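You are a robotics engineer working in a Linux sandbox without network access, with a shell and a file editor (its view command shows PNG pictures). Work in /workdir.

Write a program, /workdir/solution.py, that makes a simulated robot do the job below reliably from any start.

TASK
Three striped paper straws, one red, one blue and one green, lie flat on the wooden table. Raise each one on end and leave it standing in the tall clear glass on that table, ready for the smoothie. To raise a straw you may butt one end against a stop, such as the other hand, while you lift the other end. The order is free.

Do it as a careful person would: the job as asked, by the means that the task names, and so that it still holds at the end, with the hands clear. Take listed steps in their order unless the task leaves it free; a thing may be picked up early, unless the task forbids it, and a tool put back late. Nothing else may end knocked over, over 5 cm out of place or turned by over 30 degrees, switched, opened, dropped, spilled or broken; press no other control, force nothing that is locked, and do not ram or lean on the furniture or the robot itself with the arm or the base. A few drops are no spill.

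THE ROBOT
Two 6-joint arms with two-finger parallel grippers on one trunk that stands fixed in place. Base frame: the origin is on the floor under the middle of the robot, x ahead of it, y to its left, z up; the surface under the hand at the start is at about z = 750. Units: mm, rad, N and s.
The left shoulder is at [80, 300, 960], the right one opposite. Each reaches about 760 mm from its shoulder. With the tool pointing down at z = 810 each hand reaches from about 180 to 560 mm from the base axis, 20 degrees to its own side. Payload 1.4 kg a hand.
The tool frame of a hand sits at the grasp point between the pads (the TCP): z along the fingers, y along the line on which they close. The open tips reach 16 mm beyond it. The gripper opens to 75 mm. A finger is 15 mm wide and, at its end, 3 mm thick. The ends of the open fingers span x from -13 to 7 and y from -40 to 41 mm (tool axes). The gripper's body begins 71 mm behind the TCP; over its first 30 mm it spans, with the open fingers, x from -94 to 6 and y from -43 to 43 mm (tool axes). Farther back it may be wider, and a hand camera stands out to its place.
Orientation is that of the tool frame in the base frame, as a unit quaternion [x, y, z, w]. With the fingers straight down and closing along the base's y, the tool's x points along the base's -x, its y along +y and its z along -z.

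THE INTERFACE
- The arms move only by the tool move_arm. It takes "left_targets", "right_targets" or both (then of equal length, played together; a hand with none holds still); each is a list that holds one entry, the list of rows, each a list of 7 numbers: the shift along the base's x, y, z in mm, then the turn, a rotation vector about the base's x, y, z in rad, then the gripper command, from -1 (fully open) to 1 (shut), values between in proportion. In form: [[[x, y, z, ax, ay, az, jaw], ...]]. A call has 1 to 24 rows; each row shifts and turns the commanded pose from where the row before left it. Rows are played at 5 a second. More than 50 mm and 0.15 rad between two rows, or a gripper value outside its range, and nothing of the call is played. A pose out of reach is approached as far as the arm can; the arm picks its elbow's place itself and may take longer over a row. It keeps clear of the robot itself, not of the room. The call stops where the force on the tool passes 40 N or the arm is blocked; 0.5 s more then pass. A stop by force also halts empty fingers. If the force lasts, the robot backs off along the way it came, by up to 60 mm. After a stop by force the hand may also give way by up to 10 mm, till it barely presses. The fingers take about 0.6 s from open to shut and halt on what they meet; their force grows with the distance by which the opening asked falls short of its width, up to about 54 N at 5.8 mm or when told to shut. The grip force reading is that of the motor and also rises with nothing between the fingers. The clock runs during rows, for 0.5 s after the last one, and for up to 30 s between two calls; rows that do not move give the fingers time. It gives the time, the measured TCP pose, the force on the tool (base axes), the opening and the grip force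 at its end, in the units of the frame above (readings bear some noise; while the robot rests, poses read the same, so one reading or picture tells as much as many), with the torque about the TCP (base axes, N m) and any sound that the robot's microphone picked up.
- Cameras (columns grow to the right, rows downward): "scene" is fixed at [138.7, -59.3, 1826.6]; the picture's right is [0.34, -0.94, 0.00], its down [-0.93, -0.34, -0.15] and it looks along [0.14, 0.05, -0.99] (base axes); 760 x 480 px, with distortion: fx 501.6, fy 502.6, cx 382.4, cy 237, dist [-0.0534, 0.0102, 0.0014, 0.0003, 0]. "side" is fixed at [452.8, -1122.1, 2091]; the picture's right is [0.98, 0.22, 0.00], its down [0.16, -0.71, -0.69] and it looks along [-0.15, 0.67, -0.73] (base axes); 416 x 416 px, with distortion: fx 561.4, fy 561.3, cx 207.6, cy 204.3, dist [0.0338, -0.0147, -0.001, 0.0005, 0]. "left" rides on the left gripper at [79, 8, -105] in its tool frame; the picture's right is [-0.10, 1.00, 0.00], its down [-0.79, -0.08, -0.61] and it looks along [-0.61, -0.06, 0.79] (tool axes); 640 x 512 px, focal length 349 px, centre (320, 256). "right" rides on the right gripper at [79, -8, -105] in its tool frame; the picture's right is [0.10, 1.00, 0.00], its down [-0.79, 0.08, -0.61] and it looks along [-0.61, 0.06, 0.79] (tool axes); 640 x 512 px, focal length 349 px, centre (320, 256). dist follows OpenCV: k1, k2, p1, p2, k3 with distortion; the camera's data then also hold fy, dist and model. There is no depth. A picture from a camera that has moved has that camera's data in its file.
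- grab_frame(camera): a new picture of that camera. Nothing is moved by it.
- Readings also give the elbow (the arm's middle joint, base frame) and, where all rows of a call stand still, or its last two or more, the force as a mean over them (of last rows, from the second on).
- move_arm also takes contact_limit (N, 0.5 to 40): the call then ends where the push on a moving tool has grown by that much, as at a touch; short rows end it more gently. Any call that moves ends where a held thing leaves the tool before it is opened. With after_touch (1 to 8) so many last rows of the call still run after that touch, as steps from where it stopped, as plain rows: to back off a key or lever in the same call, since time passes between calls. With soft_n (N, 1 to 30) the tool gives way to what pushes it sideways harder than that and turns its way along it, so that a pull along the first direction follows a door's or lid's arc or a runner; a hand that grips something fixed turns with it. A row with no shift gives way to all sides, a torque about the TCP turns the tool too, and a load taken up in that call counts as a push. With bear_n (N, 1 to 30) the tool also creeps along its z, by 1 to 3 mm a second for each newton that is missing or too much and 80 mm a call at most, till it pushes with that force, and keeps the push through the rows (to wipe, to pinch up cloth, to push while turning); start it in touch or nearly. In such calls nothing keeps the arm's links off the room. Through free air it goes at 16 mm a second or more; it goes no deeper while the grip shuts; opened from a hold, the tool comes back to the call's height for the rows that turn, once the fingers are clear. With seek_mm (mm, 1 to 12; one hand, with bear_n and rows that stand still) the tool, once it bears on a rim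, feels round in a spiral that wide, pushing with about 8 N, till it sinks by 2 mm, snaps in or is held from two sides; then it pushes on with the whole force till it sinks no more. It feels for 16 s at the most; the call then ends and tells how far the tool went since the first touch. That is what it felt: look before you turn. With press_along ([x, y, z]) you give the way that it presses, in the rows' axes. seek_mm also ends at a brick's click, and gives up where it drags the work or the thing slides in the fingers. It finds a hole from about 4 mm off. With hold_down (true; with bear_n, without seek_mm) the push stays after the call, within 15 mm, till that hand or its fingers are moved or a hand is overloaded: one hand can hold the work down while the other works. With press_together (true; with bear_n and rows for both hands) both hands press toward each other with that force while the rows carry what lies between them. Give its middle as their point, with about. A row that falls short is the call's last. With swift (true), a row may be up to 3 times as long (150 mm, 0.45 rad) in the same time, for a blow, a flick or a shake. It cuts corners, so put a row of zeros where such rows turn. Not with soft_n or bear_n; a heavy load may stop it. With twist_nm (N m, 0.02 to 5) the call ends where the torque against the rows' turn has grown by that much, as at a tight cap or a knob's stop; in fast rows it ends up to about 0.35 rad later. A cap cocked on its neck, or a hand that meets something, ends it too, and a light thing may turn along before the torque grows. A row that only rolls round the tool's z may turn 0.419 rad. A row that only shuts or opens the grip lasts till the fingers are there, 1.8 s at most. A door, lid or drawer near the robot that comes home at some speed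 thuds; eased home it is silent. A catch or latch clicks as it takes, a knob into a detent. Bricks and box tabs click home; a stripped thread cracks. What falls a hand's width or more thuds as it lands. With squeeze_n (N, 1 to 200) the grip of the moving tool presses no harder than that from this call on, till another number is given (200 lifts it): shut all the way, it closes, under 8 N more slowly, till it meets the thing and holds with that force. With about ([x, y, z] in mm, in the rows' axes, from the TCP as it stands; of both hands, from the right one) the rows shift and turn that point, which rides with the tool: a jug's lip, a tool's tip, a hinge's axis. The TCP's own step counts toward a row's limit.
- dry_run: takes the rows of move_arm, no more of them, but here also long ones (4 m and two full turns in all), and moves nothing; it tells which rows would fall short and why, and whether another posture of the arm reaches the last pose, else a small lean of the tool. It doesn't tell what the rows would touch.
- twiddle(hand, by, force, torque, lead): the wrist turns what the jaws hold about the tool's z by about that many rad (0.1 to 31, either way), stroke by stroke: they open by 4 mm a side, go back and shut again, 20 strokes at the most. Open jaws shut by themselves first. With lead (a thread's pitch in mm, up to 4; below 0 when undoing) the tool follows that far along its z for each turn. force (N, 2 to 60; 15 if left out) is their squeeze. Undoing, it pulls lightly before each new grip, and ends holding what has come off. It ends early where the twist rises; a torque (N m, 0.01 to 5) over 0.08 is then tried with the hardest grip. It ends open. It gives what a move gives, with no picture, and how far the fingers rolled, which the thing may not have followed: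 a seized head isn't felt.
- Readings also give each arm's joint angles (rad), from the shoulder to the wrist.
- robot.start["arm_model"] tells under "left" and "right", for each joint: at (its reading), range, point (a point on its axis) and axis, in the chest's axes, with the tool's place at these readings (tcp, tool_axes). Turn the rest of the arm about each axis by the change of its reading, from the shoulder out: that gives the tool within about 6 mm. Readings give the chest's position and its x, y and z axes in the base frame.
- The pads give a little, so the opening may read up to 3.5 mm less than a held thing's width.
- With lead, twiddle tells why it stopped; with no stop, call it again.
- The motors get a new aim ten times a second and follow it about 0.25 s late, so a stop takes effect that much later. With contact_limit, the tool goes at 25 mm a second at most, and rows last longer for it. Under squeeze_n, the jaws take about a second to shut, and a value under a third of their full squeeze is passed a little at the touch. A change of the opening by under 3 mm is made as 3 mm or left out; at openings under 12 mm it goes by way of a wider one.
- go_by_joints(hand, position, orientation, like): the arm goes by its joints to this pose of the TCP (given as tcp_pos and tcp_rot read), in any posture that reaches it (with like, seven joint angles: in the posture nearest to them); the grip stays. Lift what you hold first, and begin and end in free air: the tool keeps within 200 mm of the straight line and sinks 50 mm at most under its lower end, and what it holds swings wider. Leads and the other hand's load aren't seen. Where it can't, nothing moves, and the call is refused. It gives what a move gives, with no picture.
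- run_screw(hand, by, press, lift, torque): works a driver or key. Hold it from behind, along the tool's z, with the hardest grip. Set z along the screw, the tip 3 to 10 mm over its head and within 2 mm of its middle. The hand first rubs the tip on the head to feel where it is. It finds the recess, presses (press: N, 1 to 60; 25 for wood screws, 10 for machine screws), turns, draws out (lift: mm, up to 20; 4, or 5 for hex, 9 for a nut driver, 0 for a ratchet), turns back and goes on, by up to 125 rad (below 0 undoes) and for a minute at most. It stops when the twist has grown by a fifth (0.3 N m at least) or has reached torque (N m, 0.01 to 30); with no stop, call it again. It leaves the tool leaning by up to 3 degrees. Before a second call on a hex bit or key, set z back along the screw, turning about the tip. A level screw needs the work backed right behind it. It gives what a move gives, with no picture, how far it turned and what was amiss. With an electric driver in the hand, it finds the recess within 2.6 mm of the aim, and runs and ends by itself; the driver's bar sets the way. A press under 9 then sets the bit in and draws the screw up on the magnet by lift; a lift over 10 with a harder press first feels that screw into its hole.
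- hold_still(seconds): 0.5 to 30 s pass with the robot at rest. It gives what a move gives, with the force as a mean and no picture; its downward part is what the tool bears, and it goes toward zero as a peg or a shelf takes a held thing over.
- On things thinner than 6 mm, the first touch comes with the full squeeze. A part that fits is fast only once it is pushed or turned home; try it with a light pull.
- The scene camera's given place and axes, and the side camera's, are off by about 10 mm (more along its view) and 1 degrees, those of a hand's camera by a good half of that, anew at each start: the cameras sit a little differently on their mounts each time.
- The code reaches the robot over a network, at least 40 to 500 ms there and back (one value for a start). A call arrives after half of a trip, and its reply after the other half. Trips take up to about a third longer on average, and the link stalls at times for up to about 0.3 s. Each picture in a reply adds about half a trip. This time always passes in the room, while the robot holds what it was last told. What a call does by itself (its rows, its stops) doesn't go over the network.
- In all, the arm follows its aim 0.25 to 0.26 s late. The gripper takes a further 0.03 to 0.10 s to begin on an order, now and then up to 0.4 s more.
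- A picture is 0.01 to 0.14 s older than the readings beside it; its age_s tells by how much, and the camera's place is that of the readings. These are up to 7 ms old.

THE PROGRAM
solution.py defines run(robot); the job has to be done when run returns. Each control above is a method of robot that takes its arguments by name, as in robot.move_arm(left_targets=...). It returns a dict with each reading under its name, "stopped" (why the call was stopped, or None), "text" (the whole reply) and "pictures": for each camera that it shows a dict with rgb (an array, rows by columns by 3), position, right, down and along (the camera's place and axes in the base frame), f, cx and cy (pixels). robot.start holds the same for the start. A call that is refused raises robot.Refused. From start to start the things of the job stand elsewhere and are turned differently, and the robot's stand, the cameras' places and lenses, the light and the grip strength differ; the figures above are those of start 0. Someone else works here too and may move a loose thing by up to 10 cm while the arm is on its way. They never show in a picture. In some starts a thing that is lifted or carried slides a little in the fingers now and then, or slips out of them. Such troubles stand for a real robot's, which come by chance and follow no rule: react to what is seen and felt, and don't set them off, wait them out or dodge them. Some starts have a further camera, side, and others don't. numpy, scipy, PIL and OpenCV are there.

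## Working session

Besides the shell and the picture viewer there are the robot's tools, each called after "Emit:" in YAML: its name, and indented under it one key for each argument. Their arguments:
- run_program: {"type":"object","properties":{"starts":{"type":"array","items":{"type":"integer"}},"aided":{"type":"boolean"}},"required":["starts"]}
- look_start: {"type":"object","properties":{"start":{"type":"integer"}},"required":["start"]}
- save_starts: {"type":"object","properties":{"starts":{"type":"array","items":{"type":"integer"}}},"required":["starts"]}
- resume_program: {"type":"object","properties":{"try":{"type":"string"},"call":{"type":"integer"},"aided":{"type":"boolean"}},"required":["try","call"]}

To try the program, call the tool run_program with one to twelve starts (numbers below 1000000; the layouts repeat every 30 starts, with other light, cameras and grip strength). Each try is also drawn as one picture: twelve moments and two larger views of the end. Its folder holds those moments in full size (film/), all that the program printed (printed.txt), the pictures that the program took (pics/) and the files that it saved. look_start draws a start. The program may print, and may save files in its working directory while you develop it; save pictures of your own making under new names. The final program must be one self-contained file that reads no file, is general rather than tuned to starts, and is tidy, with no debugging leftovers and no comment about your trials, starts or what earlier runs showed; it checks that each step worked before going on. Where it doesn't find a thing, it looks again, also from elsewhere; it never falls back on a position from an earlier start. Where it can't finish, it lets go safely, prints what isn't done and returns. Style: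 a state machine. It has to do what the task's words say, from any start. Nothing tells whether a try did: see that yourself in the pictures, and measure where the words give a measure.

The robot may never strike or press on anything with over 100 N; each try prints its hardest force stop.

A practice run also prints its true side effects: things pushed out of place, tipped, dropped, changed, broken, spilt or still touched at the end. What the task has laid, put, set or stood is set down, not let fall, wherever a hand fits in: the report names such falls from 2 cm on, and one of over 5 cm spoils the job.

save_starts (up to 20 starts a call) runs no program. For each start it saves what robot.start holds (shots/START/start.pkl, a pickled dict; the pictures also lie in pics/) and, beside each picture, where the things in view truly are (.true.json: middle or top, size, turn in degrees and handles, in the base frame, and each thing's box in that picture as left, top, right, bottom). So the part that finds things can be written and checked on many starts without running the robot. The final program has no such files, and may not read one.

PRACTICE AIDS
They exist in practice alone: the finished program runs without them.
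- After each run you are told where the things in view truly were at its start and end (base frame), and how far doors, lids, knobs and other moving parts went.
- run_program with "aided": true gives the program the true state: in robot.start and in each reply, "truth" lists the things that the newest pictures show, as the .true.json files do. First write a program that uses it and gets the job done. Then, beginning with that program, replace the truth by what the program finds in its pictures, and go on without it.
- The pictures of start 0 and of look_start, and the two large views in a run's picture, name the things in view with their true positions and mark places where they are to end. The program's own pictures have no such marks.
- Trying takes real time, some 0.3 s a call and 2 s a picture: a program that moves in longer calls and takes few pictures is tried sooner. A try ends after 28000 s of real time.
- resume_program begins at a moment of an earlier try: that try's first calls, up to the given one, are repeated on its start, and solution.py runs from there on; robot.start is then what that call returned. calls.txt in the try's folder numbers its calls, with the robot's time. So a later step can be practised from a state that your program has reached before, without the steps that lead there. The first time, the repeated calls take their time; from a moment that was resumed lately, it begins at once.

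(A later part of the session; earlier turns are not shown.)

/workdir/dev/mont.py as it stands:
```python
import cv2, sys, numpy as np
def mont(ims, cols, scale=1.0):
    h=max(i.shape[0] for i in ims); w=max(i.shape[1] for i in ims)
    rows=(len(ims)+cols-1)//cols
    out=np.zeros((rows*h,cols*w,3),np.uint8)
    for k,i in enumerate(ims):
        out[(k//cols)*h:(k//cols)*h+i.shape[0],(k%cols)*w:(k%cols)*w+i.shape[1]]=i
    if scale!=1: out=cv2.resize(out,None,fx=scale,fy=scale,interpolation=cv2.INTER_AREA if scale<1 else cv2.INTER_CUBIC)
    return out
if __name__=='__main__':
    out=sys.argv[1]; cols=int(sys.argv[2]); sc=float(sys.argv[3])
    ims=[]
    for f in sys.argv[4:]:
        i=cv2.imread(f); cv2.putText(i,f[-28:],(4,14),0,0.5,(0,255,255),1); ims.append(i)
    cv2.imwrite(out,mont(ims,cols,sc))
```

```bash
cd /workdir && cat src/p2_vision.py
```

```text
# ---------------------------------------------------------------- seeing

# How much darker than the white paper each stripe is in log red, green and blue.
STRIPE_SHADE = {"red": unit([0.21, 0.66, 0.72]), "green": unit([0.63, 0.41, 0.66]), "blue": unit([0.74, 0.59, 0.32])}
END_MARGIN = (STRAW_LENGTH - (STRIPE_COUNT - 1) * STRIPE_PITCH) / 2


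def shade_of(colour):
    """The shade of a colour's stripes; grey if the colour is not known."""
    return STRIPE_SHADE.get(colour, unit([1.0, 1.0, 1.0])).astype(np.float32)


def colour_of(shade):
    return max(COLOURS, key=lambda colour: shade @ STRIPE_SHADE[colour])


def of_colour(shades, colour):
    """Which of these stripes have the colour and are like the others that have it."""
    own = np.array([colour_of(shade) == colour for shade in shades])
    return own & (unit(shades) @ unit(np.median(shades[own], axis=0)) > np.cos(0.16)) if own.any() else own


class View:
    """A picture with its camera. The shift corrects the camera's given place."""

    def __init__(self, picture, shift=0.0):
        self.rgb = np.asarray(picture["rgb"])
        self.shade = np.log(self.rgb.astype(np.float32) + 14.0)
        self.grey = self.shade.mean(-1)
        self.place = np.asarray(picture["position"], float) + shift
        self.axes = frame(np.asarray(picture["right"], float), np.asarray(picture["along"], float))
        self.focal = np.array([picture["f"], picture.get("fy", picture["f"])], float)
        self.centre = np.array([picture["cx"], picture["cy"]], float) - 0.5
        self.lens = np.asarray(picture.get("dist", np.zeros(5)), float)

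    def pixels(self, points):
        local = (points - self.place) @ self.axes
        flat = local[..., :2] / np.maximum(local[..., 2:], 1e-3)
        x, y = np.clip(flat[..., 0], -1.5, 1.5), np.clip(flat[..., 1], -1.5, 1.5)
        k1, k2, p1, p2, k3 = self.lens
        r = x * x + y * y
        gain = 1 + r * (k1 + r * (k2 + r * k3))
        bent = [x * gain + 2 * p1 * x * y + p2 * (r + 2 * x * x), y * gain + p1 * (r + 2 * y * y) + 2 * p2 * x * y]
        return np.stack(bent, -1) * self.focal + self.centre

    def shows(self, points, margin=1.0):
        at = self.pixels(points)
        return ((at >= margin) & (at <= np.array(self.grey.shape[::-1]) - 1 - margin)).all(-1)

    def sample(self, points, image):
        """The image at a two-dimensional grid of points."""
        at = self.pixels(points).astype(np.float32)
        return cv2.remap(image, at[..., 0], at[..., 1], cv2.INTER_CUBIC, borderMode=cv2.BORDER_REPLICATE)

    def on_plane(self, points, origin, normal):
        """Where the lines of sight through the points meet a plane."""
        rays = points - self.place
        return self.place + rays * ((origin - self.place) @ normal / (rays @ normal))[..., None]

    def set_upright(self, point, axis):
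        """Correct the camera's pose by a turn about the point, so that what it saw along this axis is vertical."""
        correction = turn(turn_between(axis, UP))
        self.place, self.axes = point + correction @ (self.place - point), correction @ self.axes


def level_grid(middle, reach, step):
    x, y = np.meshgrid(np.arange(-reach[0], reach[0], step), np.arange(-reach[1], reach[1], step), indexing="ij")
    return middle + np.stack([x, y, np.zeros(x.shape)], -1)


def peak_offset(values, index):
    """Where the parabola through a peak and its two neighbours has its top, from the peak."""
    if not 0 < index < len(values) - 1:
        return 0.0
    before, top, after = values[index - 1:index + 2]
    return float(np.clip(0.5 * (after - before) / max(2 * top - before - after, 1e-9), -0.5, 0.5))


def stripe_wave(image, step, periods=3):
    """The strength of stripes that follow one another along the image's rows."""
    half = int(periods * STRIPE_PITCH / step / 2)
    along = np.arange(-half, half + 1)
    window = np.cos(along * np.pi / (2 * half + 2)) ** 2
    wave = np.exp(2j * np.pi * along * step / STRIPE_PITCH)
    kernel = 2 * window * (wave - np.average(wave, weights=window)) / window.sum()
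    fine, broad = (cv2.getGaussianKernel(2 * int(3 / step) + 1, width / step) for width in (0.6, 1.0))
    strength = np.hypot(*(cv2.sepFilter2D(image, cv2.CV_32F, part, fine) for part in (kernel.real, kernel.imag)))
    return cv2.sepFilter2D(strength, cv2.CV_32F, np.ones(1), broad)


def thin_stripes(image, step):
    """The strength of stripes that lie in a band no wider than a straw, with diminishing returns."""
    strength = stripe_wave(image, step)
    aside = int(round(7.0 / step))
    above, below = np.roll(strength, aside, 0), np.roll(strength, -aside, 0)
    flanks = 0.5 * np.minimum(above, below) + 0.25 * (above + below)
    return np.sqrt(strength + 0.01) - np.sqrt(flanks + 0.01)


@dataclass
class Sighting:
    """A straw found in a picture. Its end is worked out from the first stripe seen."""
    straw: Straw
    stripes: int
    span: float
    colour: str
    contrast: float = 0.0  # DEV
    misfit: float = 0.0  # DEV

    @property
    def whole(self):
        return self.span > (STRIPE_COUNT - 2.5) * STRIPE_PITCH and self.stripes > STRIPE_COUNT - 5

    @property
    def seen(self):
        """The first and the last stripe seen."""
        return self.straw.at(np.array([END_MARGIN, END_MARGIN + self.span]))


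class Band:
    """A picture redrawn along a line: columns run with the line, rows across it."""
    STEP = 0.6

    def __init__(self, view, line, reach, width, flat=False):
        self.line = line
        self.across = unit(np.cross(line.way, UP if flat else line.middle - view.place))
        self.along = np.arange(reach[0], reach[1], self.STEP)
        self.aside = np.arange(-int(width / self.STEP), int(width / self.STEP) + 1) * self.STEP
        points = self.points(self.along[None, :], self.aside[:, None])
        self.image, self.shown = view.sample(points, view.shade), view.shows(points)

    def points(self, along, aside):
        return self.line.at(along) + np.multiply.outer(aside, self.across)

    def striped_lines(self, colour, angle, count):
        """The most likely striped lines, best first."""
        evidence = thin_stripes(self.image @ shade_of(colour), self.STEP) * self.shown
        evidence = np.maximum(evidence, -0.03).astype(np.float32)[:, ::4]
        along = self.along[::4] - self.along.mean()
        slopes = np.tan(np.arange(-angle, angle + 0.005, 0.01))
        rows, columns = np.indices(evidence.shape, dtype=np.float32)
        votes = np.array([cv2.remap(evidence, columns, rows + (slope * along / self.STEP).astype(np.float32),
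                                    cv2.INTER_LINEAR).sum(1) for slope in slopes])
        peaks = np.argwhere(votes == ndimage.maximum_filter(votes, (9, 9)))
        lines = []
        for turned, row in sorted(peaks, key=lambda peak: -votes[tuple(peak)])[:count]:
            offset = self.aside[row] - slopes[turned] * self.along.mean()
            lines.append(Straw(self.points(0.0, offset), unit(self.line.way + slopes[turned] * self.across)))
        return lines

    def clearest_rows(self, shade):
        """The middle of the straw, or one side of it where the stripes break at the paper's seam."""
        cores = [np.abs(self.aside - middle) < half for middle, half in ((0.0, 1.6), (-1.5, 1.0), (1.5, 1.0))]
        waves = [stripe_wave(self.image[core].mean(0, keepdims=True) @ shade, self.STEP) for core in cores]
        return cores[np.argmax([np.percentile(wave, 65) for wave in waves] * np.array([1.3, 1.0, 1.0]))]

    def stripe_points(self, colour):
        """The middles of the stripes that lie in a row along the band, their numbers and their shade."""
        shade = shade_of(colour)
        core = self.clearest_rows(shade)
        profile = ndimage.gaussian_filter1d(self.image[core].mean(0), 0.8 / self.STEP, axis=0, mode="nearest")
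        reach = int(round(0.45 * STRIPE_PITCH / self.STEP))
        response = ((np.roll(profile, reach, 0) + np.roll(profile, -reach, 0)) / 2 - profile) @ shade
        shown = ndimage.minimum_filter1d(self.shown[core].all(0), 2 * reach + 3, mode="constant")
        peaks = np.flatnonzero((response == ndimage.maximum_filter1d(response, 2 * reach + 1)) & shown)
        if len(peaks) < 4:
            return None
        gaps = []
        for side in (-1, 1):
            nearby = profile[peaks[:, None] + side * np.arange(2, reach + 2)]
            gaps.append(nearby[np.arange(len(peaks)), np.argmax(nearby @ shade, axis=1)])
        dip = (gaps[0] + gaps[1]) / 2 - profile[peaks]
        depth = np.minimum(gaps[0] @ shade, gaps[1] @ shade) - profile[peaks] @ shade
        strong = depth > max(0.2 * np.sort(depth)[-min(5, len(peaks))], 0.01)
        if colour and strong.any():
            strong[strong] = of_colour(dip[strong], colour)
        unlike = np.linalg.norm(gaps[0] - gaps[1], axis=1)[strong]
        peaks, dip = peaks[strong], dip[strong]
        along = self.along[peaks] + self.STEP * np.array([peak_offset(response, peak) for peak in peaks])
        chosen, numbers = longest_row(along)
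        if len(chosen) < 5:
            return None
        # A true stripe has white paper on both sides, unlike the mouth of the straw.
        keep = np.ones(len(chosen), bool)
        for end, inner in ((0, slice(1, 4)), (-1, slice(-4, -1))):
            keep[end] = unlike[chosen[end]] < 0.55 * np.median(dip[chosen[inner]] @ shade)
        chosen, numbers = chosen[keep], numbers[keep]
        weight = stripe_wave(self.image @ shade, self.STEP, 2)[:, peaks[chosen]]
        weight = np.maximum(weight - 0.4 * weight.max(0), 0.0)
        aside = self.aside @ weight / weight.sum(0)
        return self.points(along[chosen], aside), numbers - numbers[0], np.median(dip[chosen], axis=0)


def longest_row(places):
    """The longest run of places spaced evenly, but for perspective and short gaps: their indices and numbers."""
    gaps = np.diff(places)
    gaps = gaps[(gaps > 0.65 * STRIPE_PITCH) & (gaps < 1.45 * STRIPE_PITCH)]
    if len(gaps) < 3:
        return np.array([], int), np.array([])
    rate, bend = mesh(np.arange(0.86, 1.15, 0.006) / np.median(gaps), np.linspace(-1.5e-4, 1.5e-4, 25))
    along = places - np.median(places)
    counts = np.outer(rate, along) + np.outer(bend, along ** 2)
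    votes = np.exp(2j * np.pi * counts).sum(1)
    best = np.argmax(np.abs(votes) - 4e3 * np.abs(bend))
    counts = counts[best] - np.angle(votes[best]) / (2 * np.pi)
    numbers = np.round(counts)
    chosen = np.flatnonzero(np.abs(counts - numbers) < 0.17)
    chosen = max(np.split(chosen, np.flatnonzero(np.diff(numbers[chosen]) > 4) + 1), key=len)
    paired = np.flatnonzero(np.diff(numbers[chosen]) == 1)
    chosen = chosen[paired[0]:paired[-1] + 2] if len(paired) else chosen[:0]
    return chosen, numbers[chosen]


def fit_stripes(view, points, numbers, guess):
    """The line in space whose evenly spaced stripes appear where these points do, and the misfit in pixels."""
    seen, middle = view.pixels(points), points.mean(0)
    along = (numbers - numbers.mean()) * STRIPE_PITCH
    across = frame(guess.way, view.place - middle)[:, 1:]

    def line(x):
        return Straw(middle + x[:3], unit(guess.way + across @ x[3:]))

    def misses(x):
        return np.r_[(view.pixels(line(x).at(along)) - seen).ravel() / 0.3, x[:3] / 60.0, x[3:] / 0.08]

    result = least_squares(misses, np.zeros(5), loss="soft_l1", x_scale=[1, 1, 1, 0.01, 0.01])
    face = line(result.x)
    misfit = 0.3 * np.median(np.linalg.norm(result.fun[:2 * len(along)].reshape(-1, 2), axis=1))
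    return Straw(face.at(along[0] - END_MARGIN), face.way), misfit


def trace_straw(view, line, colour, reach):
    """Follow the stripes along a line that lies on a straw in the picture."""
    guess = line
    for _ in range(3):
        found = Band(view, line, reach, 5.0).stripe_points(colour)
        if found is None:
            return None
        points, numbers, stripe = found
        line, misfit = fit_stripes(view, points, numbers, guess)
        reach = (numbers[-1] * STRIPE_PITCH - STRAW_LENGTH - 10.0, STRAW_LENGTH + 20.0)
    if misfit > 0.8 or stripe @ shade_of(colour) < 0.25:
        return None
    axis = line.shifted(-STRAW_RADIUS * frame(line.way, view.place - line.middle)[:, 2])
    found = Sighting(axis, len(numbers), numbers[-1] * STRIPE_PITCH, colour_of(stripe))
    found.contrast, found.misfit = stripe @ shade_of(colour), misfit  # DEV
    return found


def straws_near(view, guess, width, angle, colour=None, lying=False, least=6):
    """Measure in space the straws within a width and an angle of the guess, the most stripes first."""
    reach = (-20.0 - width, STRAW_LENGTH + 20.0 + width)
    lines = Band(view, guess, reach, width + 100.0 * angle, lying).striped_lines(colour, angle, 6)
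    sightings = [trace_straw(view, line, colour, reach) for line in lines]
    return sorted((found for found in sightings if found and found.stripes >= least), key=lambda found: -found.stripes)


def end_beyond(view, stripe, way):
    """How far beyond its outermost stripe a lying straw ends, if bare table shows there; else None."""
    band = Band(view, Straw(stripe, way), (-30.0, 36.0), 9.0)
    warmth = band.image[..., 0] - band.image[..., 2]
    table = np.median(warmth[np.abs(band.aside) > 6.0][:, band.along < 0.0])
    core = np.abs(band.aside) < 1.6
    bare = (warmth[core].mean(0) > table - 0.3) & band.shown[core].all(0) & (band.along > 0.0)
    starts = np.flatnonzero(np.lib.stride_tricks.sliding_window_view(bare, int(12.0 / band.STEP)).all(1))
    return band.along[starts[0]] - 1.5 if len(starts) else None


def laid_flat(view, sighting):
    """The sighting carried along its lines of sight to the height of a straw that lies on the table."""
    first, last = view.on_plane(sighting.seen, (TABLE_Z + STRAW_RADIUS) * UP, UP)
    way = unit(last - first)
    length = STRAW_LENGTH if sighting.whole else sighting.span + 2 * END_MARGIN
    return replace(sighting, straw=Straw((first + last) / 2 - way * length / 2, way))


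def lying_straws(view):
    """Search a picture for striped straws that lie on the table."""
    step = 1.5
    points = level_grid(TABLE_MIDDLE + 2 * STRAW_RADIUS * UP, TABLE_REACH, step)
    grey = view.sample(points, view.grey)
    size = int(np.hypot(*grey.shape))
    best, best_angle = np.zeros(grey.shape, np.float32), np.zeros(grey.shape, np.float32)
    for angle in np.arange(0.0, 180.0, 3.0):
        warp = cv2.getRotationMatrix2D((grey.shape[1] / 2, grey.shape[0] / 2), angle, 1.0)
        warp[:, 2] += size / 2 - np.array(grey.shape[::-1]) / 2
        evidence = thin_stripes(cv2.warpAffine(grey, warp, (size, size), borderMode=cv2.BORDER_REPLICATE), step)
        evidence = cv2.blur(evidence, (int(120 / step), 1))
        evidence = cv2.warpAffine(evidence, warp, grey.shape[::-1], flags=cv2.WARP_INVERSE_MAP | cv2.INTER_LINEAR)
        best_angle[evidence > best] = angle
        best = np.maximum(best, evidence)
    best *= view.shows(points)
    sightings = []
    for _ in range(10):
        at = np.unravel_index(np.argmax(best), best.shape)
        if best[at] < 0.03:
            break
        way = heading(np.radians(90.0 - best_angle[at]))
        line = Straw(points[at] - way * STRAW_LENGTH / 2, way)
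        best[segment_distance(points, line.at(50.0), line.at(150.0)) < 10.0] = 0.0
        found = trace_straw(view, line, None, (-70.0, STRAW_LENGTH + 70.0))
        if (not found or found.stripes < max(8, 0.85 * found.span / STRIPE_PITCH)
                or abs(found.seen[:, 2].mean() - TABLE_Z) > 70.0):
            continue
        found = laid_flat(view, found)
        best[segment_distance(points, *found.straw.at(np.array([-40.0, found.span + 50.0]))) < 14.0] = 0.0
        if all(segment_distance(found.seen, old.straw.at(-50.0), old.straw.at(250.0)).max() > 4.0 for old in sightings):
            sightings.append(found)
    return sightings


def dark_line(inner, middle, outer):
    return 0.7 * np.minimum(inner, outer) + 0.15 * (inner + outer) - middle


def ring_search(view, middle, reach):
    """The middle of the best dark ring of the rim's size on a level plane, and its strength."""
    step, count = 1.5, 36
    border = int(RIM_RADIUS / step) + 5
    points = level_grid(middle, np.add(reach, border * step), step)
    grey = cv2.GaussianBlur(view.sample(points, view.grey), (0, 0), 0.6)

    def moved(shift):
        warp = np.array([[1, 0, shift[1] / step], [0, 1, shift[0] / step]])
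        return cv2.warpAffine(grey, warp, grey.shape[::-1], flags=cv2.WARP_INVERSE_MAP | cv2.INTER_LINEAR)

    total = np.zeros(grey.shape, np.float32)
    for way in heading(np.arange(count) * 2 * np.pi / count):
        total += np.clip(dark_line(*(moved(way * (RIM_RADIUS + d)) for d in (-4.5, 0.0, 4.5))), -0.04, 0.12) / count
    total = (total * view.shows(points))[border:-border, border:-border]
    at = np.unravel_index(np.argmax(total), total.shape)
    return points[border:-border, border:-border][at], float(total[at])


def fit_rim(view, middle):
    """The rim in space, from the darkest line near a ring: its middle, its axis and the share of it that fits."""
    angles, across = np.arange(0.0, 2 * np.pi, np.pi / 48), np.arange(-9.0, 9.1, 0.5)
    tilt = np.zeros(2)
    for _ in range(4):
        ways = heading(angles) @ turn([*tilt, 0.0]).T
        grey = view.sample(middle + ways[:, None] * (RIM_RADIUS + across)[:, None], view.grey)
        grey = ndimage.gaussian_filter(grey, (0.6, 1.0), mode=("wrap", "nearest"))
        dark = dark_line(grey[:, :-12], grey[:, 6:-6], grey[:, 12:]) - 0.002 * across[6:-6] ** 2
        peaks = dark.argmax(1)
        radii = RIM_RADIUS + across[6 + peaks] + 0.5 * np.array([peak_offset(*pair) for pair in zip(dark, peaks)])
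        darkest = middle + ways * radii[:, None]
        weight = np.clip(dark.max(1) / 0.12, 0.0, 1.0)

        def misses(x):
            points = view.on_plane(darkest, x[:3], turn([x[3], x[4], 0.0]) @ UP)
            return np.r_[weight * (np.linalg.norm(points - x[:3], axis=1) - RIM_RADIUS) / 0.4, x[3:] / 0.04]

        result = least_squares(misses, np.r_[middle, tilt], loss="cauchy", x_scale=[1, 1, 1, 0.01, 0.01])
        middle, tilt = result.x[:3], result.x[3:]
    return middle, turn([*tilt, 0.0]) @ UP, float(np.mean((weight > 0.3) & (np.abs(result.fun[:-2]) < 2.5 * weight)))


def rim_from_near(view, guess, reach):
    """The middle and the axis of the rim as a hand's camera sees them, or None."""
    sight = unit(guess - view.place)
    rings = [ring_search(view, guess + sight * further, (reach, reach)) for further in np.arange(-45.0, 46.0, 15.0)]
    fits = [fit_rim(view, middle) for middle, strength in sorted(rings, key=lambda ring: -ring[1])[:4] if strength > 0.03]
    fits = [fit for fit in fits if fit[1][2] > np.cos(0.22) and fit[2] > 0.6]
    note(f"      rim fits {[(np.round(np.degrees(f[1][:2]), 1).tolist(), round(f[2], 2)) for f in fits]}")  # DEV
    return max(fits, key=lambda fit: fit[2])[:2] if fits else None


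def camera_correction(view, pose, opening):
    """How far a hand's camera sits from its given place (tool frame), judged by where it sees the finger tips."""
    step = 0.5
    y, z = np.meshgrid(np.arange(-16.0, 16.1, step), np.arange(8.0, -22.0, -step))
    wedge = ((z <= 0.0) & (np.abs(y) < 1.6 - 0.26 * z)) * np.exp(z / 12.0)
    pattern = np.float32(cv2.GaussianBlur(wedge, (0, 0), 2.0 / step) - cv2.GaussianBlur(wedge, (0, 0), 0.5 / step))
    apex = np.unravel_index(np.argmin(y ** 2 + z ** 2), y.shape)
    y, z = np.meshgrid(np.arange(-36.0, 36.1, step), np.arange(44.0, -52.0, -step))
    camera = (view.place - pose[0]) @ pose[1]
    crosswise, offsets = [], []
    for side in (-1.0, 1.0):
        tip = np.array([6.0, side * (opening / 2 + 1.7), 15.5])
        grid = tip + np.stack([np.zeros(y.shape), y, z], -1)
        woody = view.sample(pose[0] + grid @ pose[1].T, view.shade) @ np.float32([1.7, 0.0, -0.7])
        table = np.percentile(woody, 70)
        match = cv2.matchTemplate(np.clip(woody, table - 1.0, table), pattern - pattern.mean(), cv2.TM_CCORR)
        at = np.unravel_index(np.argmax(match), match.shape)
        ray = unit(grid[at[0] + apex[0], at[1] + apex[1]] - camera)
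        crosswise.append(np.eye(3) - np.outer(ray, ray))
        offsets.append(crosswise[-1] @ (tip - camera))
    shift, misfit = np.linalg.lstsq(np.vstack(crosswise), np.concatenate(offsets), rcond=None)[:2]
    return shift if np.linalg.norm(shift) < 26.0 and misfit.sum() < 10.0 else None


def bare_wood(view):
    """A function that tells how far places on the table are from anything that is not of the table's colour."""
    step = 4.0
    points = level_grid(TABLE_MIDDLE, TABLE_REACH, step)
    shade = cv2.GaussianBlur(view.sample(points, view.shade), (0, 0), 1.5)
    warmth = shade[..., 0] - shade[..., 1]
    usual = np.median(warmth[np.linalg.norm(points - TABLE_MIDDLE, axis=-1) < 200.0])
    distance = step * ndimage.distance_transform_edt((warmth > 0.6 * usual) & view.shows(points))

    def room_at(places):
        index = (places - points[0, 0])[..., :2] / step
        return ndimage.map_coordinates(distance, np.moveaxis(index, -1, 0), order=1)

    return room_at
```

```bash
cd /workdir && cat src/p3_plan.py; grep -n -B8 -A8 "!!" runs/010_start13/log.txt | cut -c1-200
```

```text
# ---------------------------------------------------------------- planning

OVERHANG = 20.0
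GRASP_OPENING, RELEASE_OPENING = 26.0, 16.0
LIFT_HEIGHT = 70.0
DEPTHS = np.array([-60.0, -16.0, 35.0, 80.0, 116.0, GLASS_DEPTH])
FOOT_OFFSET, FINAL_LEAN = 5.0, 0.065
PITCHES, TILTS = np.radians([-30, -20, -10, 0, 10, 20]), np.radians([0, -5, 5, -10, 10, -15, 15])
OVERHANGS = (OVERHANG, 45.0, 70.0, 100.0, 130.0, 155.0, 175.0)
RELAY_COST = 4.5


def pinched(pitch, overhang):
    """A straw, in the tool frame, that passes between the finger tips and on toward the camera's side."""
    way = np.array([np.cos(pitch), 0.0, np.sin(pitch)])
    return Straw(FINGER_TIP - overhang * way, way)


def pose_for(held, straw, pointing):
    """The tool poses that bring the held straw to these places, the fingers pointing this way as far as they can."""
    axes = frame(straw.way, pointing) @ frame(held.way, UP).T
    return straw.end - axes @ held.end, axes


def table_pose(held, straw, tilt):
    """The tool poses for straws that lie flat, with the hand tilted round them."""
    tilt = np.asarray(tilt)[..., None]
    return pose_for(held, straw, np.sin(tilt) * np.cross(UP, straw.way) - np.cos(tilt) * UP)


def strain(hand, poses, room, opening, held=None, **exempt):
    """The cost of series of poses: it grows near joint limits and obstacles and is infinite when too near."""
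    q = joints_for(hand, *poses)
    slack = joint_room(q).min(-1)
    gap = np.zeros(slack.shape)
    gap[slack > 0.05] = room.clearance(hand, q[slack > 0.05], opening, held, **exempt).min(-1)
    cost = 8.0 * np.maximum(0.35 - slack, 0.0) + 50.0 * np.maximum(0.16 - slack, 0.0)
    return np.where(gap > 8.0, cost + np.maximum(30.0 - gap, 0.0) ** 2 / 90.0, np.inf)


@dataclass
class Descent:
    """A way into the glass: the fingers' heading, the side on which the straw will lean, and its slant at entry."""
    facing: np.ndarray
    sector: np.ndarray
    slant: np.ndarray
    cost: float = 0.0

    def straws(self, rim, depths):
        """The straw, top end first, with its tip at each depth below the rim."""
        ahead, aside = heading(self.facing)[..., None, :], heading(self.sector)[..., None, :]
        depths = np.asarray(depths)[:, None]
        progress = np.clip(depths / DEPTHS[-2], 0.0, 1.0)
        back = np.tan(self.slant)[..., None, None] * (1.0 - progress) * ahead
        way = unit(back - FINAL_LEAN * progress * aside - UP)
        tip = rim - depths * UP + FOOT_OFFSET * aside - np.clip(-20.0 - depths, 0.0, 20.0) * ahead
        return Straw(tip - way * STRAW_LENGTH, way)

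    def poses(self, held, rim, depths):
        return pose_for(held, self.straws(rim, depths), heading(self.facing)[..., None, :])

    def withdrawal(self):
        return 25.0 * UP - 35.0 * heading(self.facing)

    def all_poses(self, held, rim):
        places, axes = self.poses(held, rim, np.r_[DEPTHS, GLASS_DEPTH])
        places[..., -1, :] += self.withdrawal()
        return places, axes


def plan_descents(hand, held, room, facings):
    """For each workable heading of the fingers, the best way to stand the held straw in the glass; cheapest first."""
    facing, sector, slant = mesh(facings, np.radians(np.arange(-90, 91, 18)), np.radians([0, 10, 20]))
    ways = Descent(facing, sector, slant)
    places, axes = ways.all_poses(held, room.rim)
    cost = strain(hand, (places, axes), replace(room, standing=()), RELEASE_OPENING, held, at_glass=True)
    cost += 5.0 * slant + 2.0 * np.maximum(0.4 - np.cos(sector - facing), 0.0) + (facing + 0.7 * SIDE[hand]) ** 2
    if len(room.standing) < len(COLOURS) - 1:
        cost += np.abs(np.abs(sector) - 1.0)
    good = np.isfinite(cost)
    balls = tool_balls(RELEASE_OPENING)
    fingers = places[good, -3:, None] + balls[:, :3] @ np.swapaxes(axes[good, -3:], -1, -2)
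    shaft = ways.straws(room.rim, DEPTHS[1:]).points(25)[good]
    for other in room.standing:
        finger_gap = (segment_distance(fingers, other.end, other.far_end) - balls[:, 3]).min((1, 2))
        shaft_gap = segment_distance(shaft, other.end, other.far_end).min(2)
        cost[good] += np.maximum(18.0 - finger_gap, 0.0) ** 2 / 100 + np.maximum(14.0 - shaft_gap, 0.0).mean(1) / 3
    each = len(cost) // len(facings)
    best = cost.reshape(-1, each).argmin(1) + each * np.arange(len(facings))
    return [Descent(facing[i], sector[i], slant[i], cost[i]) for i in best[np.argsort(cost[best])] if good[i]]


def watching_poses(rim):
    """Tool poses whose camera sees the rim and an upright straw, either between the open fingers or beside them."""
    bearing, rise, distance, roll = mesh(np.radians(np.arange(0, 360, 10)), np.radians([35, 42, 49]),
                                         [290.0, 340.0, 400.0], [-1.0, 0.0, 1.0])
    eyes = rim + distance[:, None] * (heading(bearing) * np.cos(rise)[:, None] + UP * np.sin(rise)[:, None])
    rolled = np.abs(roll)[:, None]
    sight = unit(rim + 60.0 * rolled * UP - eyes)
    finger_side = roll[:, None] * np.cross(sight, UP) + (1.0 - rolled) * UP
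    sight_in_tool = UP - (0.36 - 0.05 * rolled) * [1.0, 0.0, 0.0]
    axes = frame(sight, finger_side) @ np.swapaxes(frame(sight_in_tool, -UP), -1, -2)
    return eyes, (eyes - axes @ CAMERA_PLACE, axes), (distance - 290.0) / 70.0 + 6.0 * np.abs(rise - 0.75)


def plan_watch(hand, room, held=None, descent=None, shunned=()):
    """The best pose from which this hand can watch the glass, and the other hand's descent if there is one."""
    aside = 0.0 if descent is None else level(descent.straws(room.rim, DEPTHS[:1]).middle[0] - room.rim)
    eyes, (places, axes), cost = watching_poses(room.rim + aside / 2)
    if descent is not None:
        holder = OTHER[hand]
        centres, radii = body_balls(holder, joints_for(holder, *descent.all_poses(held, room.rim)), RELEASE_OPENING)
        ring = room.rim + RIM_RADIUS * heading(np.arange(8) * np.pi / 4)
        for balls, shaft in zip(centres, descent.straws(room.rim, DEPTHS).points(7)):
            cost += 3.0 * blocked(eyes, np.r_[ring, shaft[2:]], balls, radii).mean(-1)
        room = replace(room, other_arm=(centres.reshape(-1, 3), np.tile(radii + 15.0, len(centres))))
    for eye in shunned:
        cost += 4.0 * np.exp(-np.linalg.norm(eyes - eye, axis=1) / 100.0)
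    cost += strain(hand, (places[:, None], axes[:, None]), room, FULL_OPENING)
    best = np.argmin(cost)
    return (places[best], axes[best]), cost[best]


def plan_insertion(hand, held, room, shunned=()):
    """The cost, the descent and the other hand's watching pose that best stand the held straw in the glass."""
    best = (np.inf, None, None)
    for descent in plan_descents(hand, held, room, np.radians(np.arange(-120, 121, 10)))[:6]:
        if descent.cost < best[0] - 0.5:
            pose, cost = plan_watch(OTHER[hand], room, held, descent, shunned)
            best = min(best, (descent.cost + cost, descent, pose), key=lambda plan: plan[0])
    return best


def insertion_costs(room):
    """For each hand and each pitch of the straw in its fingers, how much dearer than the best its insertion is."""
    costs = {(hand, pitch): plan_insertion(hand, pinched(pitch, OVERHANG), room)[0]
             for hand, pitch in product(SIDE, PITCHES)}
    return {key: cost - min(costs.values()) for key, cost in costs.items() if np.isfinite(cost)}


@dataclass
class Grasp:
    """How to take a lying straw. With a relay it is only moved to where it can be taken by its end."""
    hand: str
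    straw: Straw
    pitch: float
    tilt: float
    overhang: float
    relay: bool
    cost: float

    @property
    def held(self):
        return pinched(self.pitch, self.overhang)

    @property
    def point(self):
        return self.straw.at(self.overhang)

    def pose(self, height=0.0):
        """The pose of the grasp, drawn back along the fingers by this height."""
        place, axes = table_pose(self.held, self.straw, self.tilt)
        return place - height * axes[:, 2], axes


def way_out(straw, room):
    """The level shift that draws a straw out from under the robot's mount, as far from the glass as can be."""
    short = max(MOUNT_HIGH[0] + 25.0 - min(straw.end[0], straw.far_end[0]), 0.0)
    shifts = [short * np.array([1.0, aside, 0.0]) for aside in (0.0, -0.8, 0.8)]
    return max(shifts, key=lambda shift: min(room.glass_distance(straw.shifted(shift).points(12)).min(), 50.0))


def table_costs(hand, held, straws, tilt, room, out=np.zeros(3)):
    """The cost of coming down on straws that lie flat, and of leaving with them."""
    place, axes = table_pose(held, straws, tilt)
    places = np.stack([place, place - 30.0 * axes[..., 2], place - 70.0 * axes[..., 2], place + out + 14.0 * UP,
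                       place + out + LIFT_HEIGHT * UP], -2)
    axes = np.broadcast_to(axes[..., None, :, :], places.shape + (3,))
    return strain(hand, (places, axes), room, GRASP_OPENING, at_table=True) + (np.asarray(tilt) / 0.14) ** 2


def plan_grasps(straw, others, room, insertions, hands=tuple(SIDE), turned=(False, True)):
    """All workable grasps of a lying straw among others, the cheapest first."""
    grasps, out = [], way_out(straw, room)
    for hand, flip, pitch, overhang in product(hands, turned, PITCHES, OVERHANGS):
        line = straw.flipped() if flip else straw
        tips = line.at(overhang) + np.outer(np.linspace(-0.6, 0.6, 5) * GRASP_OPENING, np.cross(UP, line.way))
        crowding = sum(max(22.0 - segment_distance(tips, other.end, other.far_end).min(), 0.0) ** 2 / 20.0
                       for other in others)
        costs = table_costs(hand, pinched(pitch, overhang), line, TILTS, room, out) + crowding + (pitch / 0.25) ** 2
        sequel = insertions.get((hand, pitch), np.inf) if overhang == OVERHANG else np.inf
        relay = RELAY_COST + abs(overhang - 90.0) / 100.0
        if np.isfinite(costs.min()):
            grasps.append(Grasp(hand, line, pitch, TILTS[costs.argmin()], overhang, sequel > relay,
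                                costs.min() + min(sequel, relay)))
    return sorted(grasps, key=lambda grasp: grasp.cost)


def plan_first_look(grasp, room):
    """A pose over the straw that shows much of it and is safe even if its place is some centimetres off."""
    height, along = mesh([80.0, 110.0, 140.0, 170.0, 200.0, 230.0], [-30.0, -10.0, 0.0, 25.0])
    place, axes = grasp.pose()
    places = place - np.outer(height, axes[:, 2]) + np.outer(along, grasp.straw.way)
    q = joints_for(grasp.hand, places, np.broadcast_to(axes, (len(places), 3, 3)))
    gaps = np.where(joint_room(q) > 0.06, room.clearance(grasp.hand, q, FULL_OPENING), -np.inf)
    wanted = 25.0 if grasp.overhang < STRAW_LENGTH / 2 else -10.0
    return places[np.argmax(np.minimum(gaps, 45.0) - 0.1 * np.abs(height - 140.0) - 0.2 * np.abs(along - wanted))], axes


def plan_laying(hand, held, others, room, insertions, wood_room):
    """The pose that lays the held straw on bare table where a hand can take it well by an end; or None."""
    x, y, angle = mesh(np.arange(300.0, 541.0, 40.0), np.arange(-320.0, 321.0, 40.0), np.radians(np.arange(0, 360, 15)))
    spots = Straw(np.stack([x, y, np.full(x.shape, TABLE_Z + STRAW_RADIUS)], -1) - heading(angle) * STRAW_LENGTH / 2,
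                  heading(angle))
    points = spots.points(9)
    free = room.glass_distance(points).min(-1) - 30.0
    cost = np.maximum(60.0 - wood_room(points).min(-1), 0.0) / 5.0 + np.maximum(110.0 - free, 0.0) / 30.0
    for other in others:
        free = np.minimum(free, segment_distance(points, other.end, other.far_end).min(-1))
    cost[free < 35.0] = np.inf
    good = np.isfinite(cost)
    cost[good] += table_costs(hand, held, Straw(spots.end[good], spots.way[good]), 0.0, room)
    good = np.isfinite(cost)
    if not good.any():
        return None
    spots, cost = Straw(spots.end[good], spots.way[good]), cost[good]
    again = np.full(cost.shape, 2 * RELAY_COST)
    for (taker, pitch), sequel in insertions.items():
        for line in (spots, spots.flipped()):
            taking = table_costs(taker, pinched(pitch, OVERHANG), line, 0.0, room) + (pitch / 0.25) ** 2
            again = np.minimum(again, taking + sequel)
    best = np.argmin(cost + again + np.linalg.norm(spots.middle - TABLE_MIDDLE, axis=-1) / 300.0)
    return table_pose(held, Straw(spots.end[best], spots.way[best]), 0.0)


def plan_path(hand, start, goal, room, opening, held, margin):
    """Joint vectors from start to goal with clear straight legs between them; or None."""
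    ends = np.array([start, goal])
    end_gaps = room.clearance(hand, ends, opening, held) - 3.0

    def spare(q):
        ramps = end_gaps + 80.0 * np.linalg.norm(q[..., None, :] - ends, axis=-1)
        return room.clearance(hand, q, opening, held) - np.minimum(ramps.min(-1), margin)

    random = np.random.default_rng(0)
    places, axes = tool_pose(hand, ends)
    raised = np.concatenate([joints_for(hand, places + rise * UP, axes) for rise in (40.0, 90.0, 150.0, 220.0)])
    scattered = start + random.uniform(size=(240, 1)) * (goal - start) + random.normal(size=(240, 6)) * np.outer(
        np.linspace(0.1, 0.7, 240), np.ones(6))
    vias = np.r_[raised, scattered]
    vias = vias[joint_room(vias) > 0.08]
    nodes = np.r_[ends, vias[spare(vias) > 0.0]]
    lengths = np.linalg.norm((nodes[:, None] - nodes) * [1.5, 1.5, 1.2, 0.8, 0.8, 0.5], axis=-1) + 0.15
    cleared = set()
    for _ in range(1500):
        before = dijkstra(lengths, indices=1, return_predecessors=True)[1]
        if before[0] < 0:
            return None
        route = [0]
        while route[-1] != 1:
            route.append(before[route[-1]])
        for a, b in zip(route, route[1:]):
            if (a, b) not in cleared and spare(np.linspace(nodes[a], nodes[b], 40)).min() < 0.0:
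                lengths[a, b] = lengths[b, a] = np.inf
                break
            cleared.add((a, b))
        else:
            return nodes[route]
    return None


96-[139] SURVEY
97-   ring [361.5 173.5 900. ] 0.110
98-   lying [206.1 266.8 753. ] [305.4  96.7 753. ] n22 c1.02
99-[148] CHOOSE
100-   plan left at [295.3 114.  753. ] way [-0.5  0.9 -0. ] pitch 10 tilt 0 over 20.0 relay False cost 2.1
101-[148] APPROACH
102-   seen green n8 m0.15 moved [  0.2 -19.4  -3.6] slide 1.6/18.5 slope 0.0 yaw -0.4 z 749.4
103-   ring [388.5  38.5 900. ] 0.061
104:!! approach: the glass has been moved
105-[160] RECOVER
106-[163] SURVEY
107-   ring [361.5 175.  900. ] 0.104
108-   lying [206.1 266.8 753. ] [305.4  96.7 753. ] n22 c1.02
109-[170] CHOOSE
110-   plan left at [295.3 113.9 753. ] way [-0.5  0.9 -0. ] pitch 10 tilt 0 over 20.0 relay False cost 2.2
111-[170] APPROACH
112-   seen green n8 m0.19 moved [  0.2 -19.3  -3.7] slide 1.6/18.5 slope -0.1 yaw -0.6 z 749.3
113-   ring [391.5  38.5 900. ] 0.061
114:!! approach: the glass has been moved
115-[183] RECOVER
116-[185] SURVEY
117-   ring [361.5 173.5 900. ] 0.106
118-   lying [206.1 266.9 753. ] [305.3  96.7 753. ] n22 c1.05
119-[192] CHOOSE
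120-   plan left at [254.9 183.1 753. ] way [-0.5  0.9 -0. ] pitch 0 tilt -5 over 100.0 relay True cost 6.1
121-[192] APPROACH
122-   seen green n19 m0.10 moved [  4.  -22.1   2.2] slide -0.2/21.1 slope -2.3 yaw -0.2 z 755.2
--
177-[292] RELEASE
178-[295] CHECK
179-      rim fits [([-2.6, -3.1], 0.78), ([4.1, -4.1], 0.69), ([-2.6, -3.1], 0.78), ([-2.7, -3.0], 0.78)]
180-   standing? green n22 top [ 2.8 30.8 55.7] cross [ 2.7 23.1  0. ] foot [   2.3    4.3 -136. ] seen [  50.3 -134. ]
181-   standing? blue n19 top [ 32.4 -29.6  47.7] cross [ 24.5 -24.8   0. ] foot [   1.7  -11.2 -136. ] seen [  42.3 -131.6]
182-   in the glass: ['red', 'blue', 'green']
183-[308] SURVEY
184-   ring [361.5 173.5 900. ] 0.095
185:!! All straws stand in the glass.
```

```bash
cd /workdir && grep -h "   ring" runs/0{07,08,09,10}_*/log.txt | awk '{print $NF}' | sort -n | awk '{a[NR]=$1} END{for(i=1;i<=40;i++) printf "%s ", a[i]; print "n=" NR, "median", a[int(NR/2)]}'; ls runs/010_start13/pics | grep scene | grep png | head -30; cat runs/010_start13/calls.txt | sed -n 1,5p; grep -n "grab" runs/010_start13/calls.txt | awk -F: '{print}' | sed -n 28,45p | cut -c1-120
```

```text
0.028 0.031 0.033 0.041 0.041 0.045 0.046 0.048 0.051 0.052 0.053 0.060 0.061 0.061 0.066 0.077 0.080 0.086 0.090 0.095 0.097 0.098 0.098 0.098 0.099 0.099 0.100 0.101 0.101 0.101 0.102 0.102 0.102 0.102 0.102 0.102 0.102 0.103 0.103 0.103 n=359 median 0.113
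000_scene.png
004_scene.png
009_scene.png
012_scene.png
025_scene.png
060_scene.png
064_scene.png
067_scene.png
078_scene.png
117_scene.png
123_scene.png
128_scene.png
134_scene.png
138_scene.png
142_scene.png
146_scene.png
155_scene.png
158_scene.png
174_scene.png
178_scene.png
181_scene.png
192_scene.png
228_scene.png
1 4.6 s move_arm
2 8.8 s move_arm
3 8.8 s grab_frame
4 15.3 s move_arm
5 18.9 s move_arm
79:79 119.2 s grab_frame
81:81 120.9 s grab_frame
95:95 139.3 s grab_frame
98:98 147.8 s grab_frame
102:102 160.4 s grab_frame
103:103 160.6 s grab_frame
107:107 170.0 s grab_frame
111:111 182.7 s grab_frame
112:112 182.9 s grab_frame
116:116 192.2 s grab_frame
119:119 201.2 s grab_frame
120:120 201.4 s grab_frame
123:123 204.7 s grab_frame
124:124 204.9 s grab_frame
127:127 207.3 s grab_frame
132:132 214.5 s grab_frame
133:133 214.7 s grab_frame
136:136 221.5 s grab_framegrep: runs/007_*/log.txt: No such file or directory
```

```bash
cd /workdir && grep "   ring" runs/0{08,09,10}_*/log.txt | awk '$NF<0.09'; cat dev/lib.py; python3 dev/mont.py v/a.png 2 1.0 runs/010_start13/pics/117_scene.png runs/010_start13/pics/123_scene.png runs/010_start13/pics/128_scene.png runs/010_start13/pics/134_scene.png
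```

```text
runs/008_start2/log.txt:   ring [343.5 308.5 900. ] 0.031
runs/008_start2/log.txt:   ring [651.  113.5 900. ] 0.052
runs/008_start2/log.txt:   ring [651.  113.5 900. ] 0.060
runs/008_start2/log.txt:   ring [652.5 112.  900. ] 0.051
runs/008_start3/log.txt:   ring [636.   47.5 900. ] 0.080
runs/008_start3/log.txt:   ring [480.   95.5 900. ] 0.028
runs/008_start3/log.txt:   ring [636.  46. 900.] 0.086
runs/009_start3/log.txt:   ring [636.  46. 900.] 0.077
runs/010_start13/log.txt:   ring [388.5  38.5 900. ] 0.061
runs/010_start13/log.txt:   ring [391.5  38.5 900. ] 0.061
runs/010_start13/log.txt:   ring [151.5 499.  900. ] 0.041
runs/010_start13/log.txt:   ring [366. 151. 900.] 0.053
runs/010_start13/log.txt:   ring [363. 175. 900.] 0.041
runs/010_start13/log.txt:   ring [433.5 -17.  900. ] 0.033
runs/010_start15/log.txt:   ring [439.5 128.5 900. ] 0.045
runs/010_start15/log.txt:   ring [522.  155.5 900. ] 0.046
runs/010_start15/log.txt:   ring [511.5 142.  900. ] 0.066
runs/010_start18/log.txt:   ring [ 178.5 -167.   900. ] 0.048
import sys,time,glob,os
DBG=[]
sys.path.insert(0,'/workdir/dev')
for f in sorted(glob.glob('/workdir/src/p*.py')): exec(compile(open(f).read(),f,'exec'))
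from common import load, ends, overlay
from mont import mont
import pickle, json
np.set_printoptions(precision=2,suppress=True,linewidth=200)
def truth_straws(t):
    out={}
    for c,th in zip(('red','blue','green'),[x for x in t if 'straw' in x['name']]):
        e=ends(th); out[c]=Straw(e[0],unit(e[1]-e[0]))
    return out
def truth_rim(t):
    g=[x for x in t if 'glass' in x['name']][0]; return np.array(g['centre'][:2]+[900.])
def pic(path):
    d=json.load(open(path.replace('.png','.json'))); d['rgb']=cv2.imread(path)[...,::-1].copy(); return d
print=__builtins__.print if hasattr(__builtins__,'print') else __builtins__['print']
def note(t): print(t)
```

View /workdir/v/a.png

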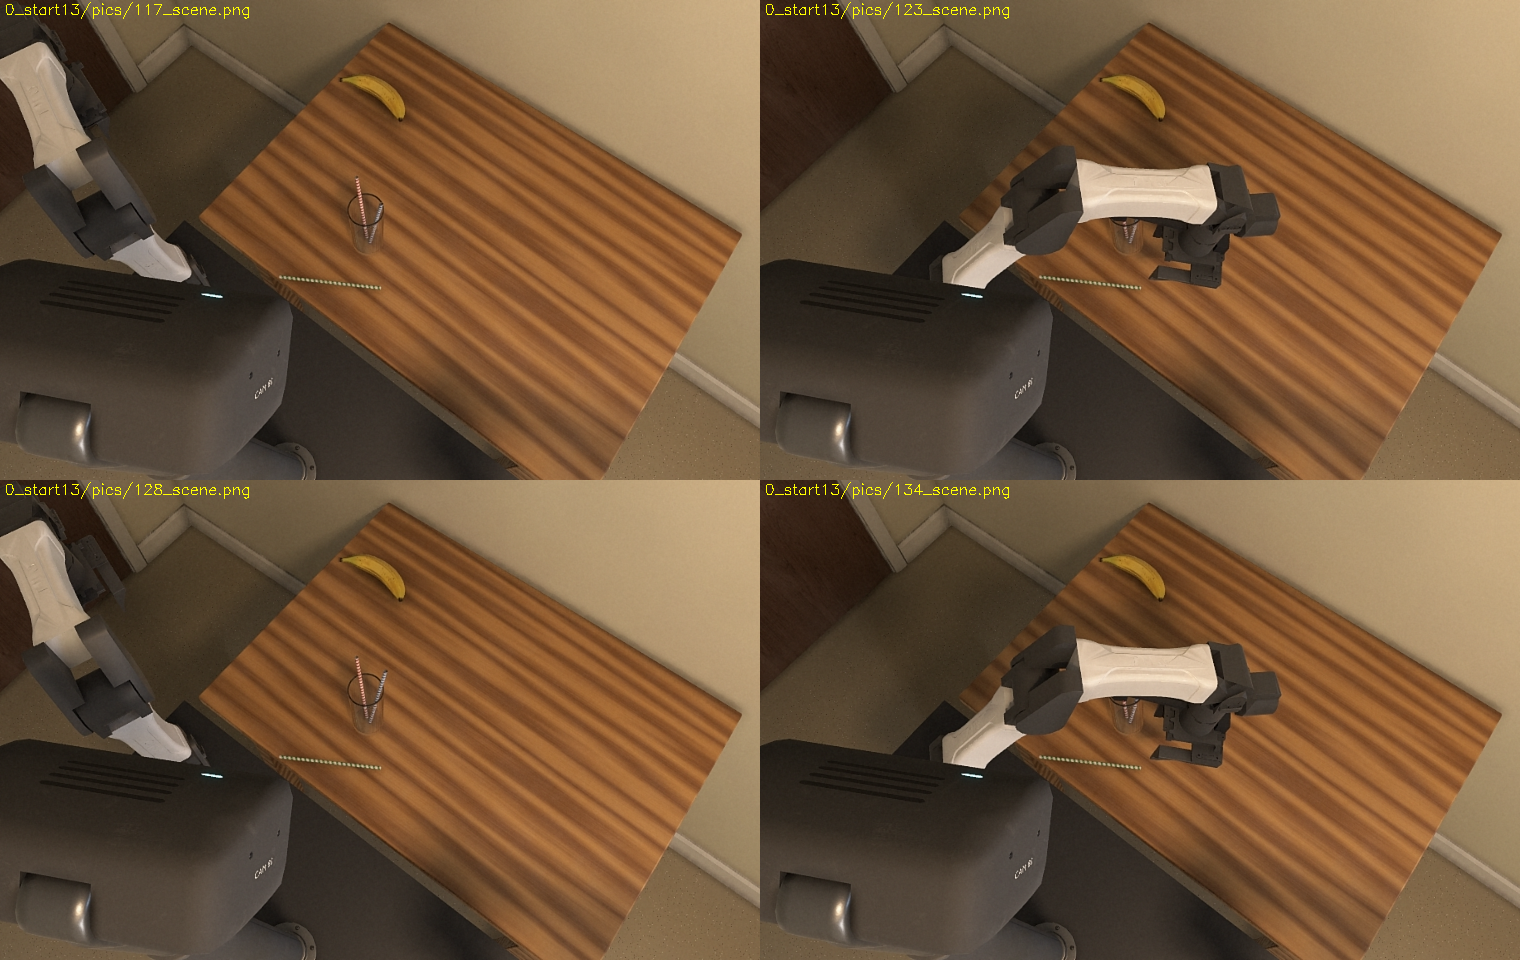

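```bash
cd /workdir && grep -n "ring\|^\[" runs/008_start2/log.txt | head -60 | cut -c1-100; ls runs/008_start2/pics | grep scene | grep png | tr '\n' ' '
```

```text
1:   ring [633.   95.5 900. ] 0.118
2:[0] SURVEY
3:   ring [634.5  94.  900. ] 0.120
7:[9] CHOOSE
9:[9] APPROACH
11:   ring [634.5  94.  900. ] 0.120
13:   ring [651.  110.5 900. ] 0.120
15:[25] GRASP
19:[34] CARRY
20:   ring [652.5 110.5 900. ] 0.119
23:[50] ALIGN
30:[53] LOWER
39:[65] RELEASE
40:[69] CHECK
43:[80] SURVEY
44:   ring [651.  110.5 900. ] 0.115
47:[88] CHOOSE
49:[88] APPROACH
51:   ring [651.  110.5 900. ] 0.115
53:   ring [646.5 112.  900. ] 0.112
55:[105] GRASP
59:[113] CARRY
60:   ring [646.5 112.  900. ] 0.109
63:[128] ALIGN
71:[132] LOWER
80:[146] RELEASE
81:[150] CHECK
85:[161] SURVEY
86:   ring [648. 112. 900.] 0.111
88:[168] CHOOSE
90:[168] APPROACH
92:   ring [343.5 308.5 900. ] 0.031
94:   ring [651.  113.5 900. ] 0.052
96:[186] GRASP
100:[196] LAY_DOWN
101:   ring [651.  113.5 900. ] 0.060
103:   ring [651.  113.5 900. ] 0.111
105:[216] SURVEY
106:   ring [651.  113.5 900. ] 0.110
108:[225] CHOOSE
110:[225] APPROACH
112:   ring [652.5 112.  900. ] 0.051
114:   ring [649.5 110.5 900. ] 0.105
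116:[242] GRASP
120:[250] CARRY
121:   ring [649.5 109.  900. ] 0.111
124:[268] ALIGN
133:[272] LOWER
142:[285] RELEASE
143:[289] CHECK
148:[300] SURVEY
149:   ring [649.5 109.  900. ] 0.101
000_scene.png 004_scene.png 008_scene.png 011_scene.png 024_scene.png 062_scene.png 067_scene.png 070_scene.png 080_scene.png 118_scene.png 123_scene.png 126_scene.png 139_scene.png 141_scene.png 159_scene.png 163_scene.png 166_scene.png 175_scene.png 211_scene.png 
```

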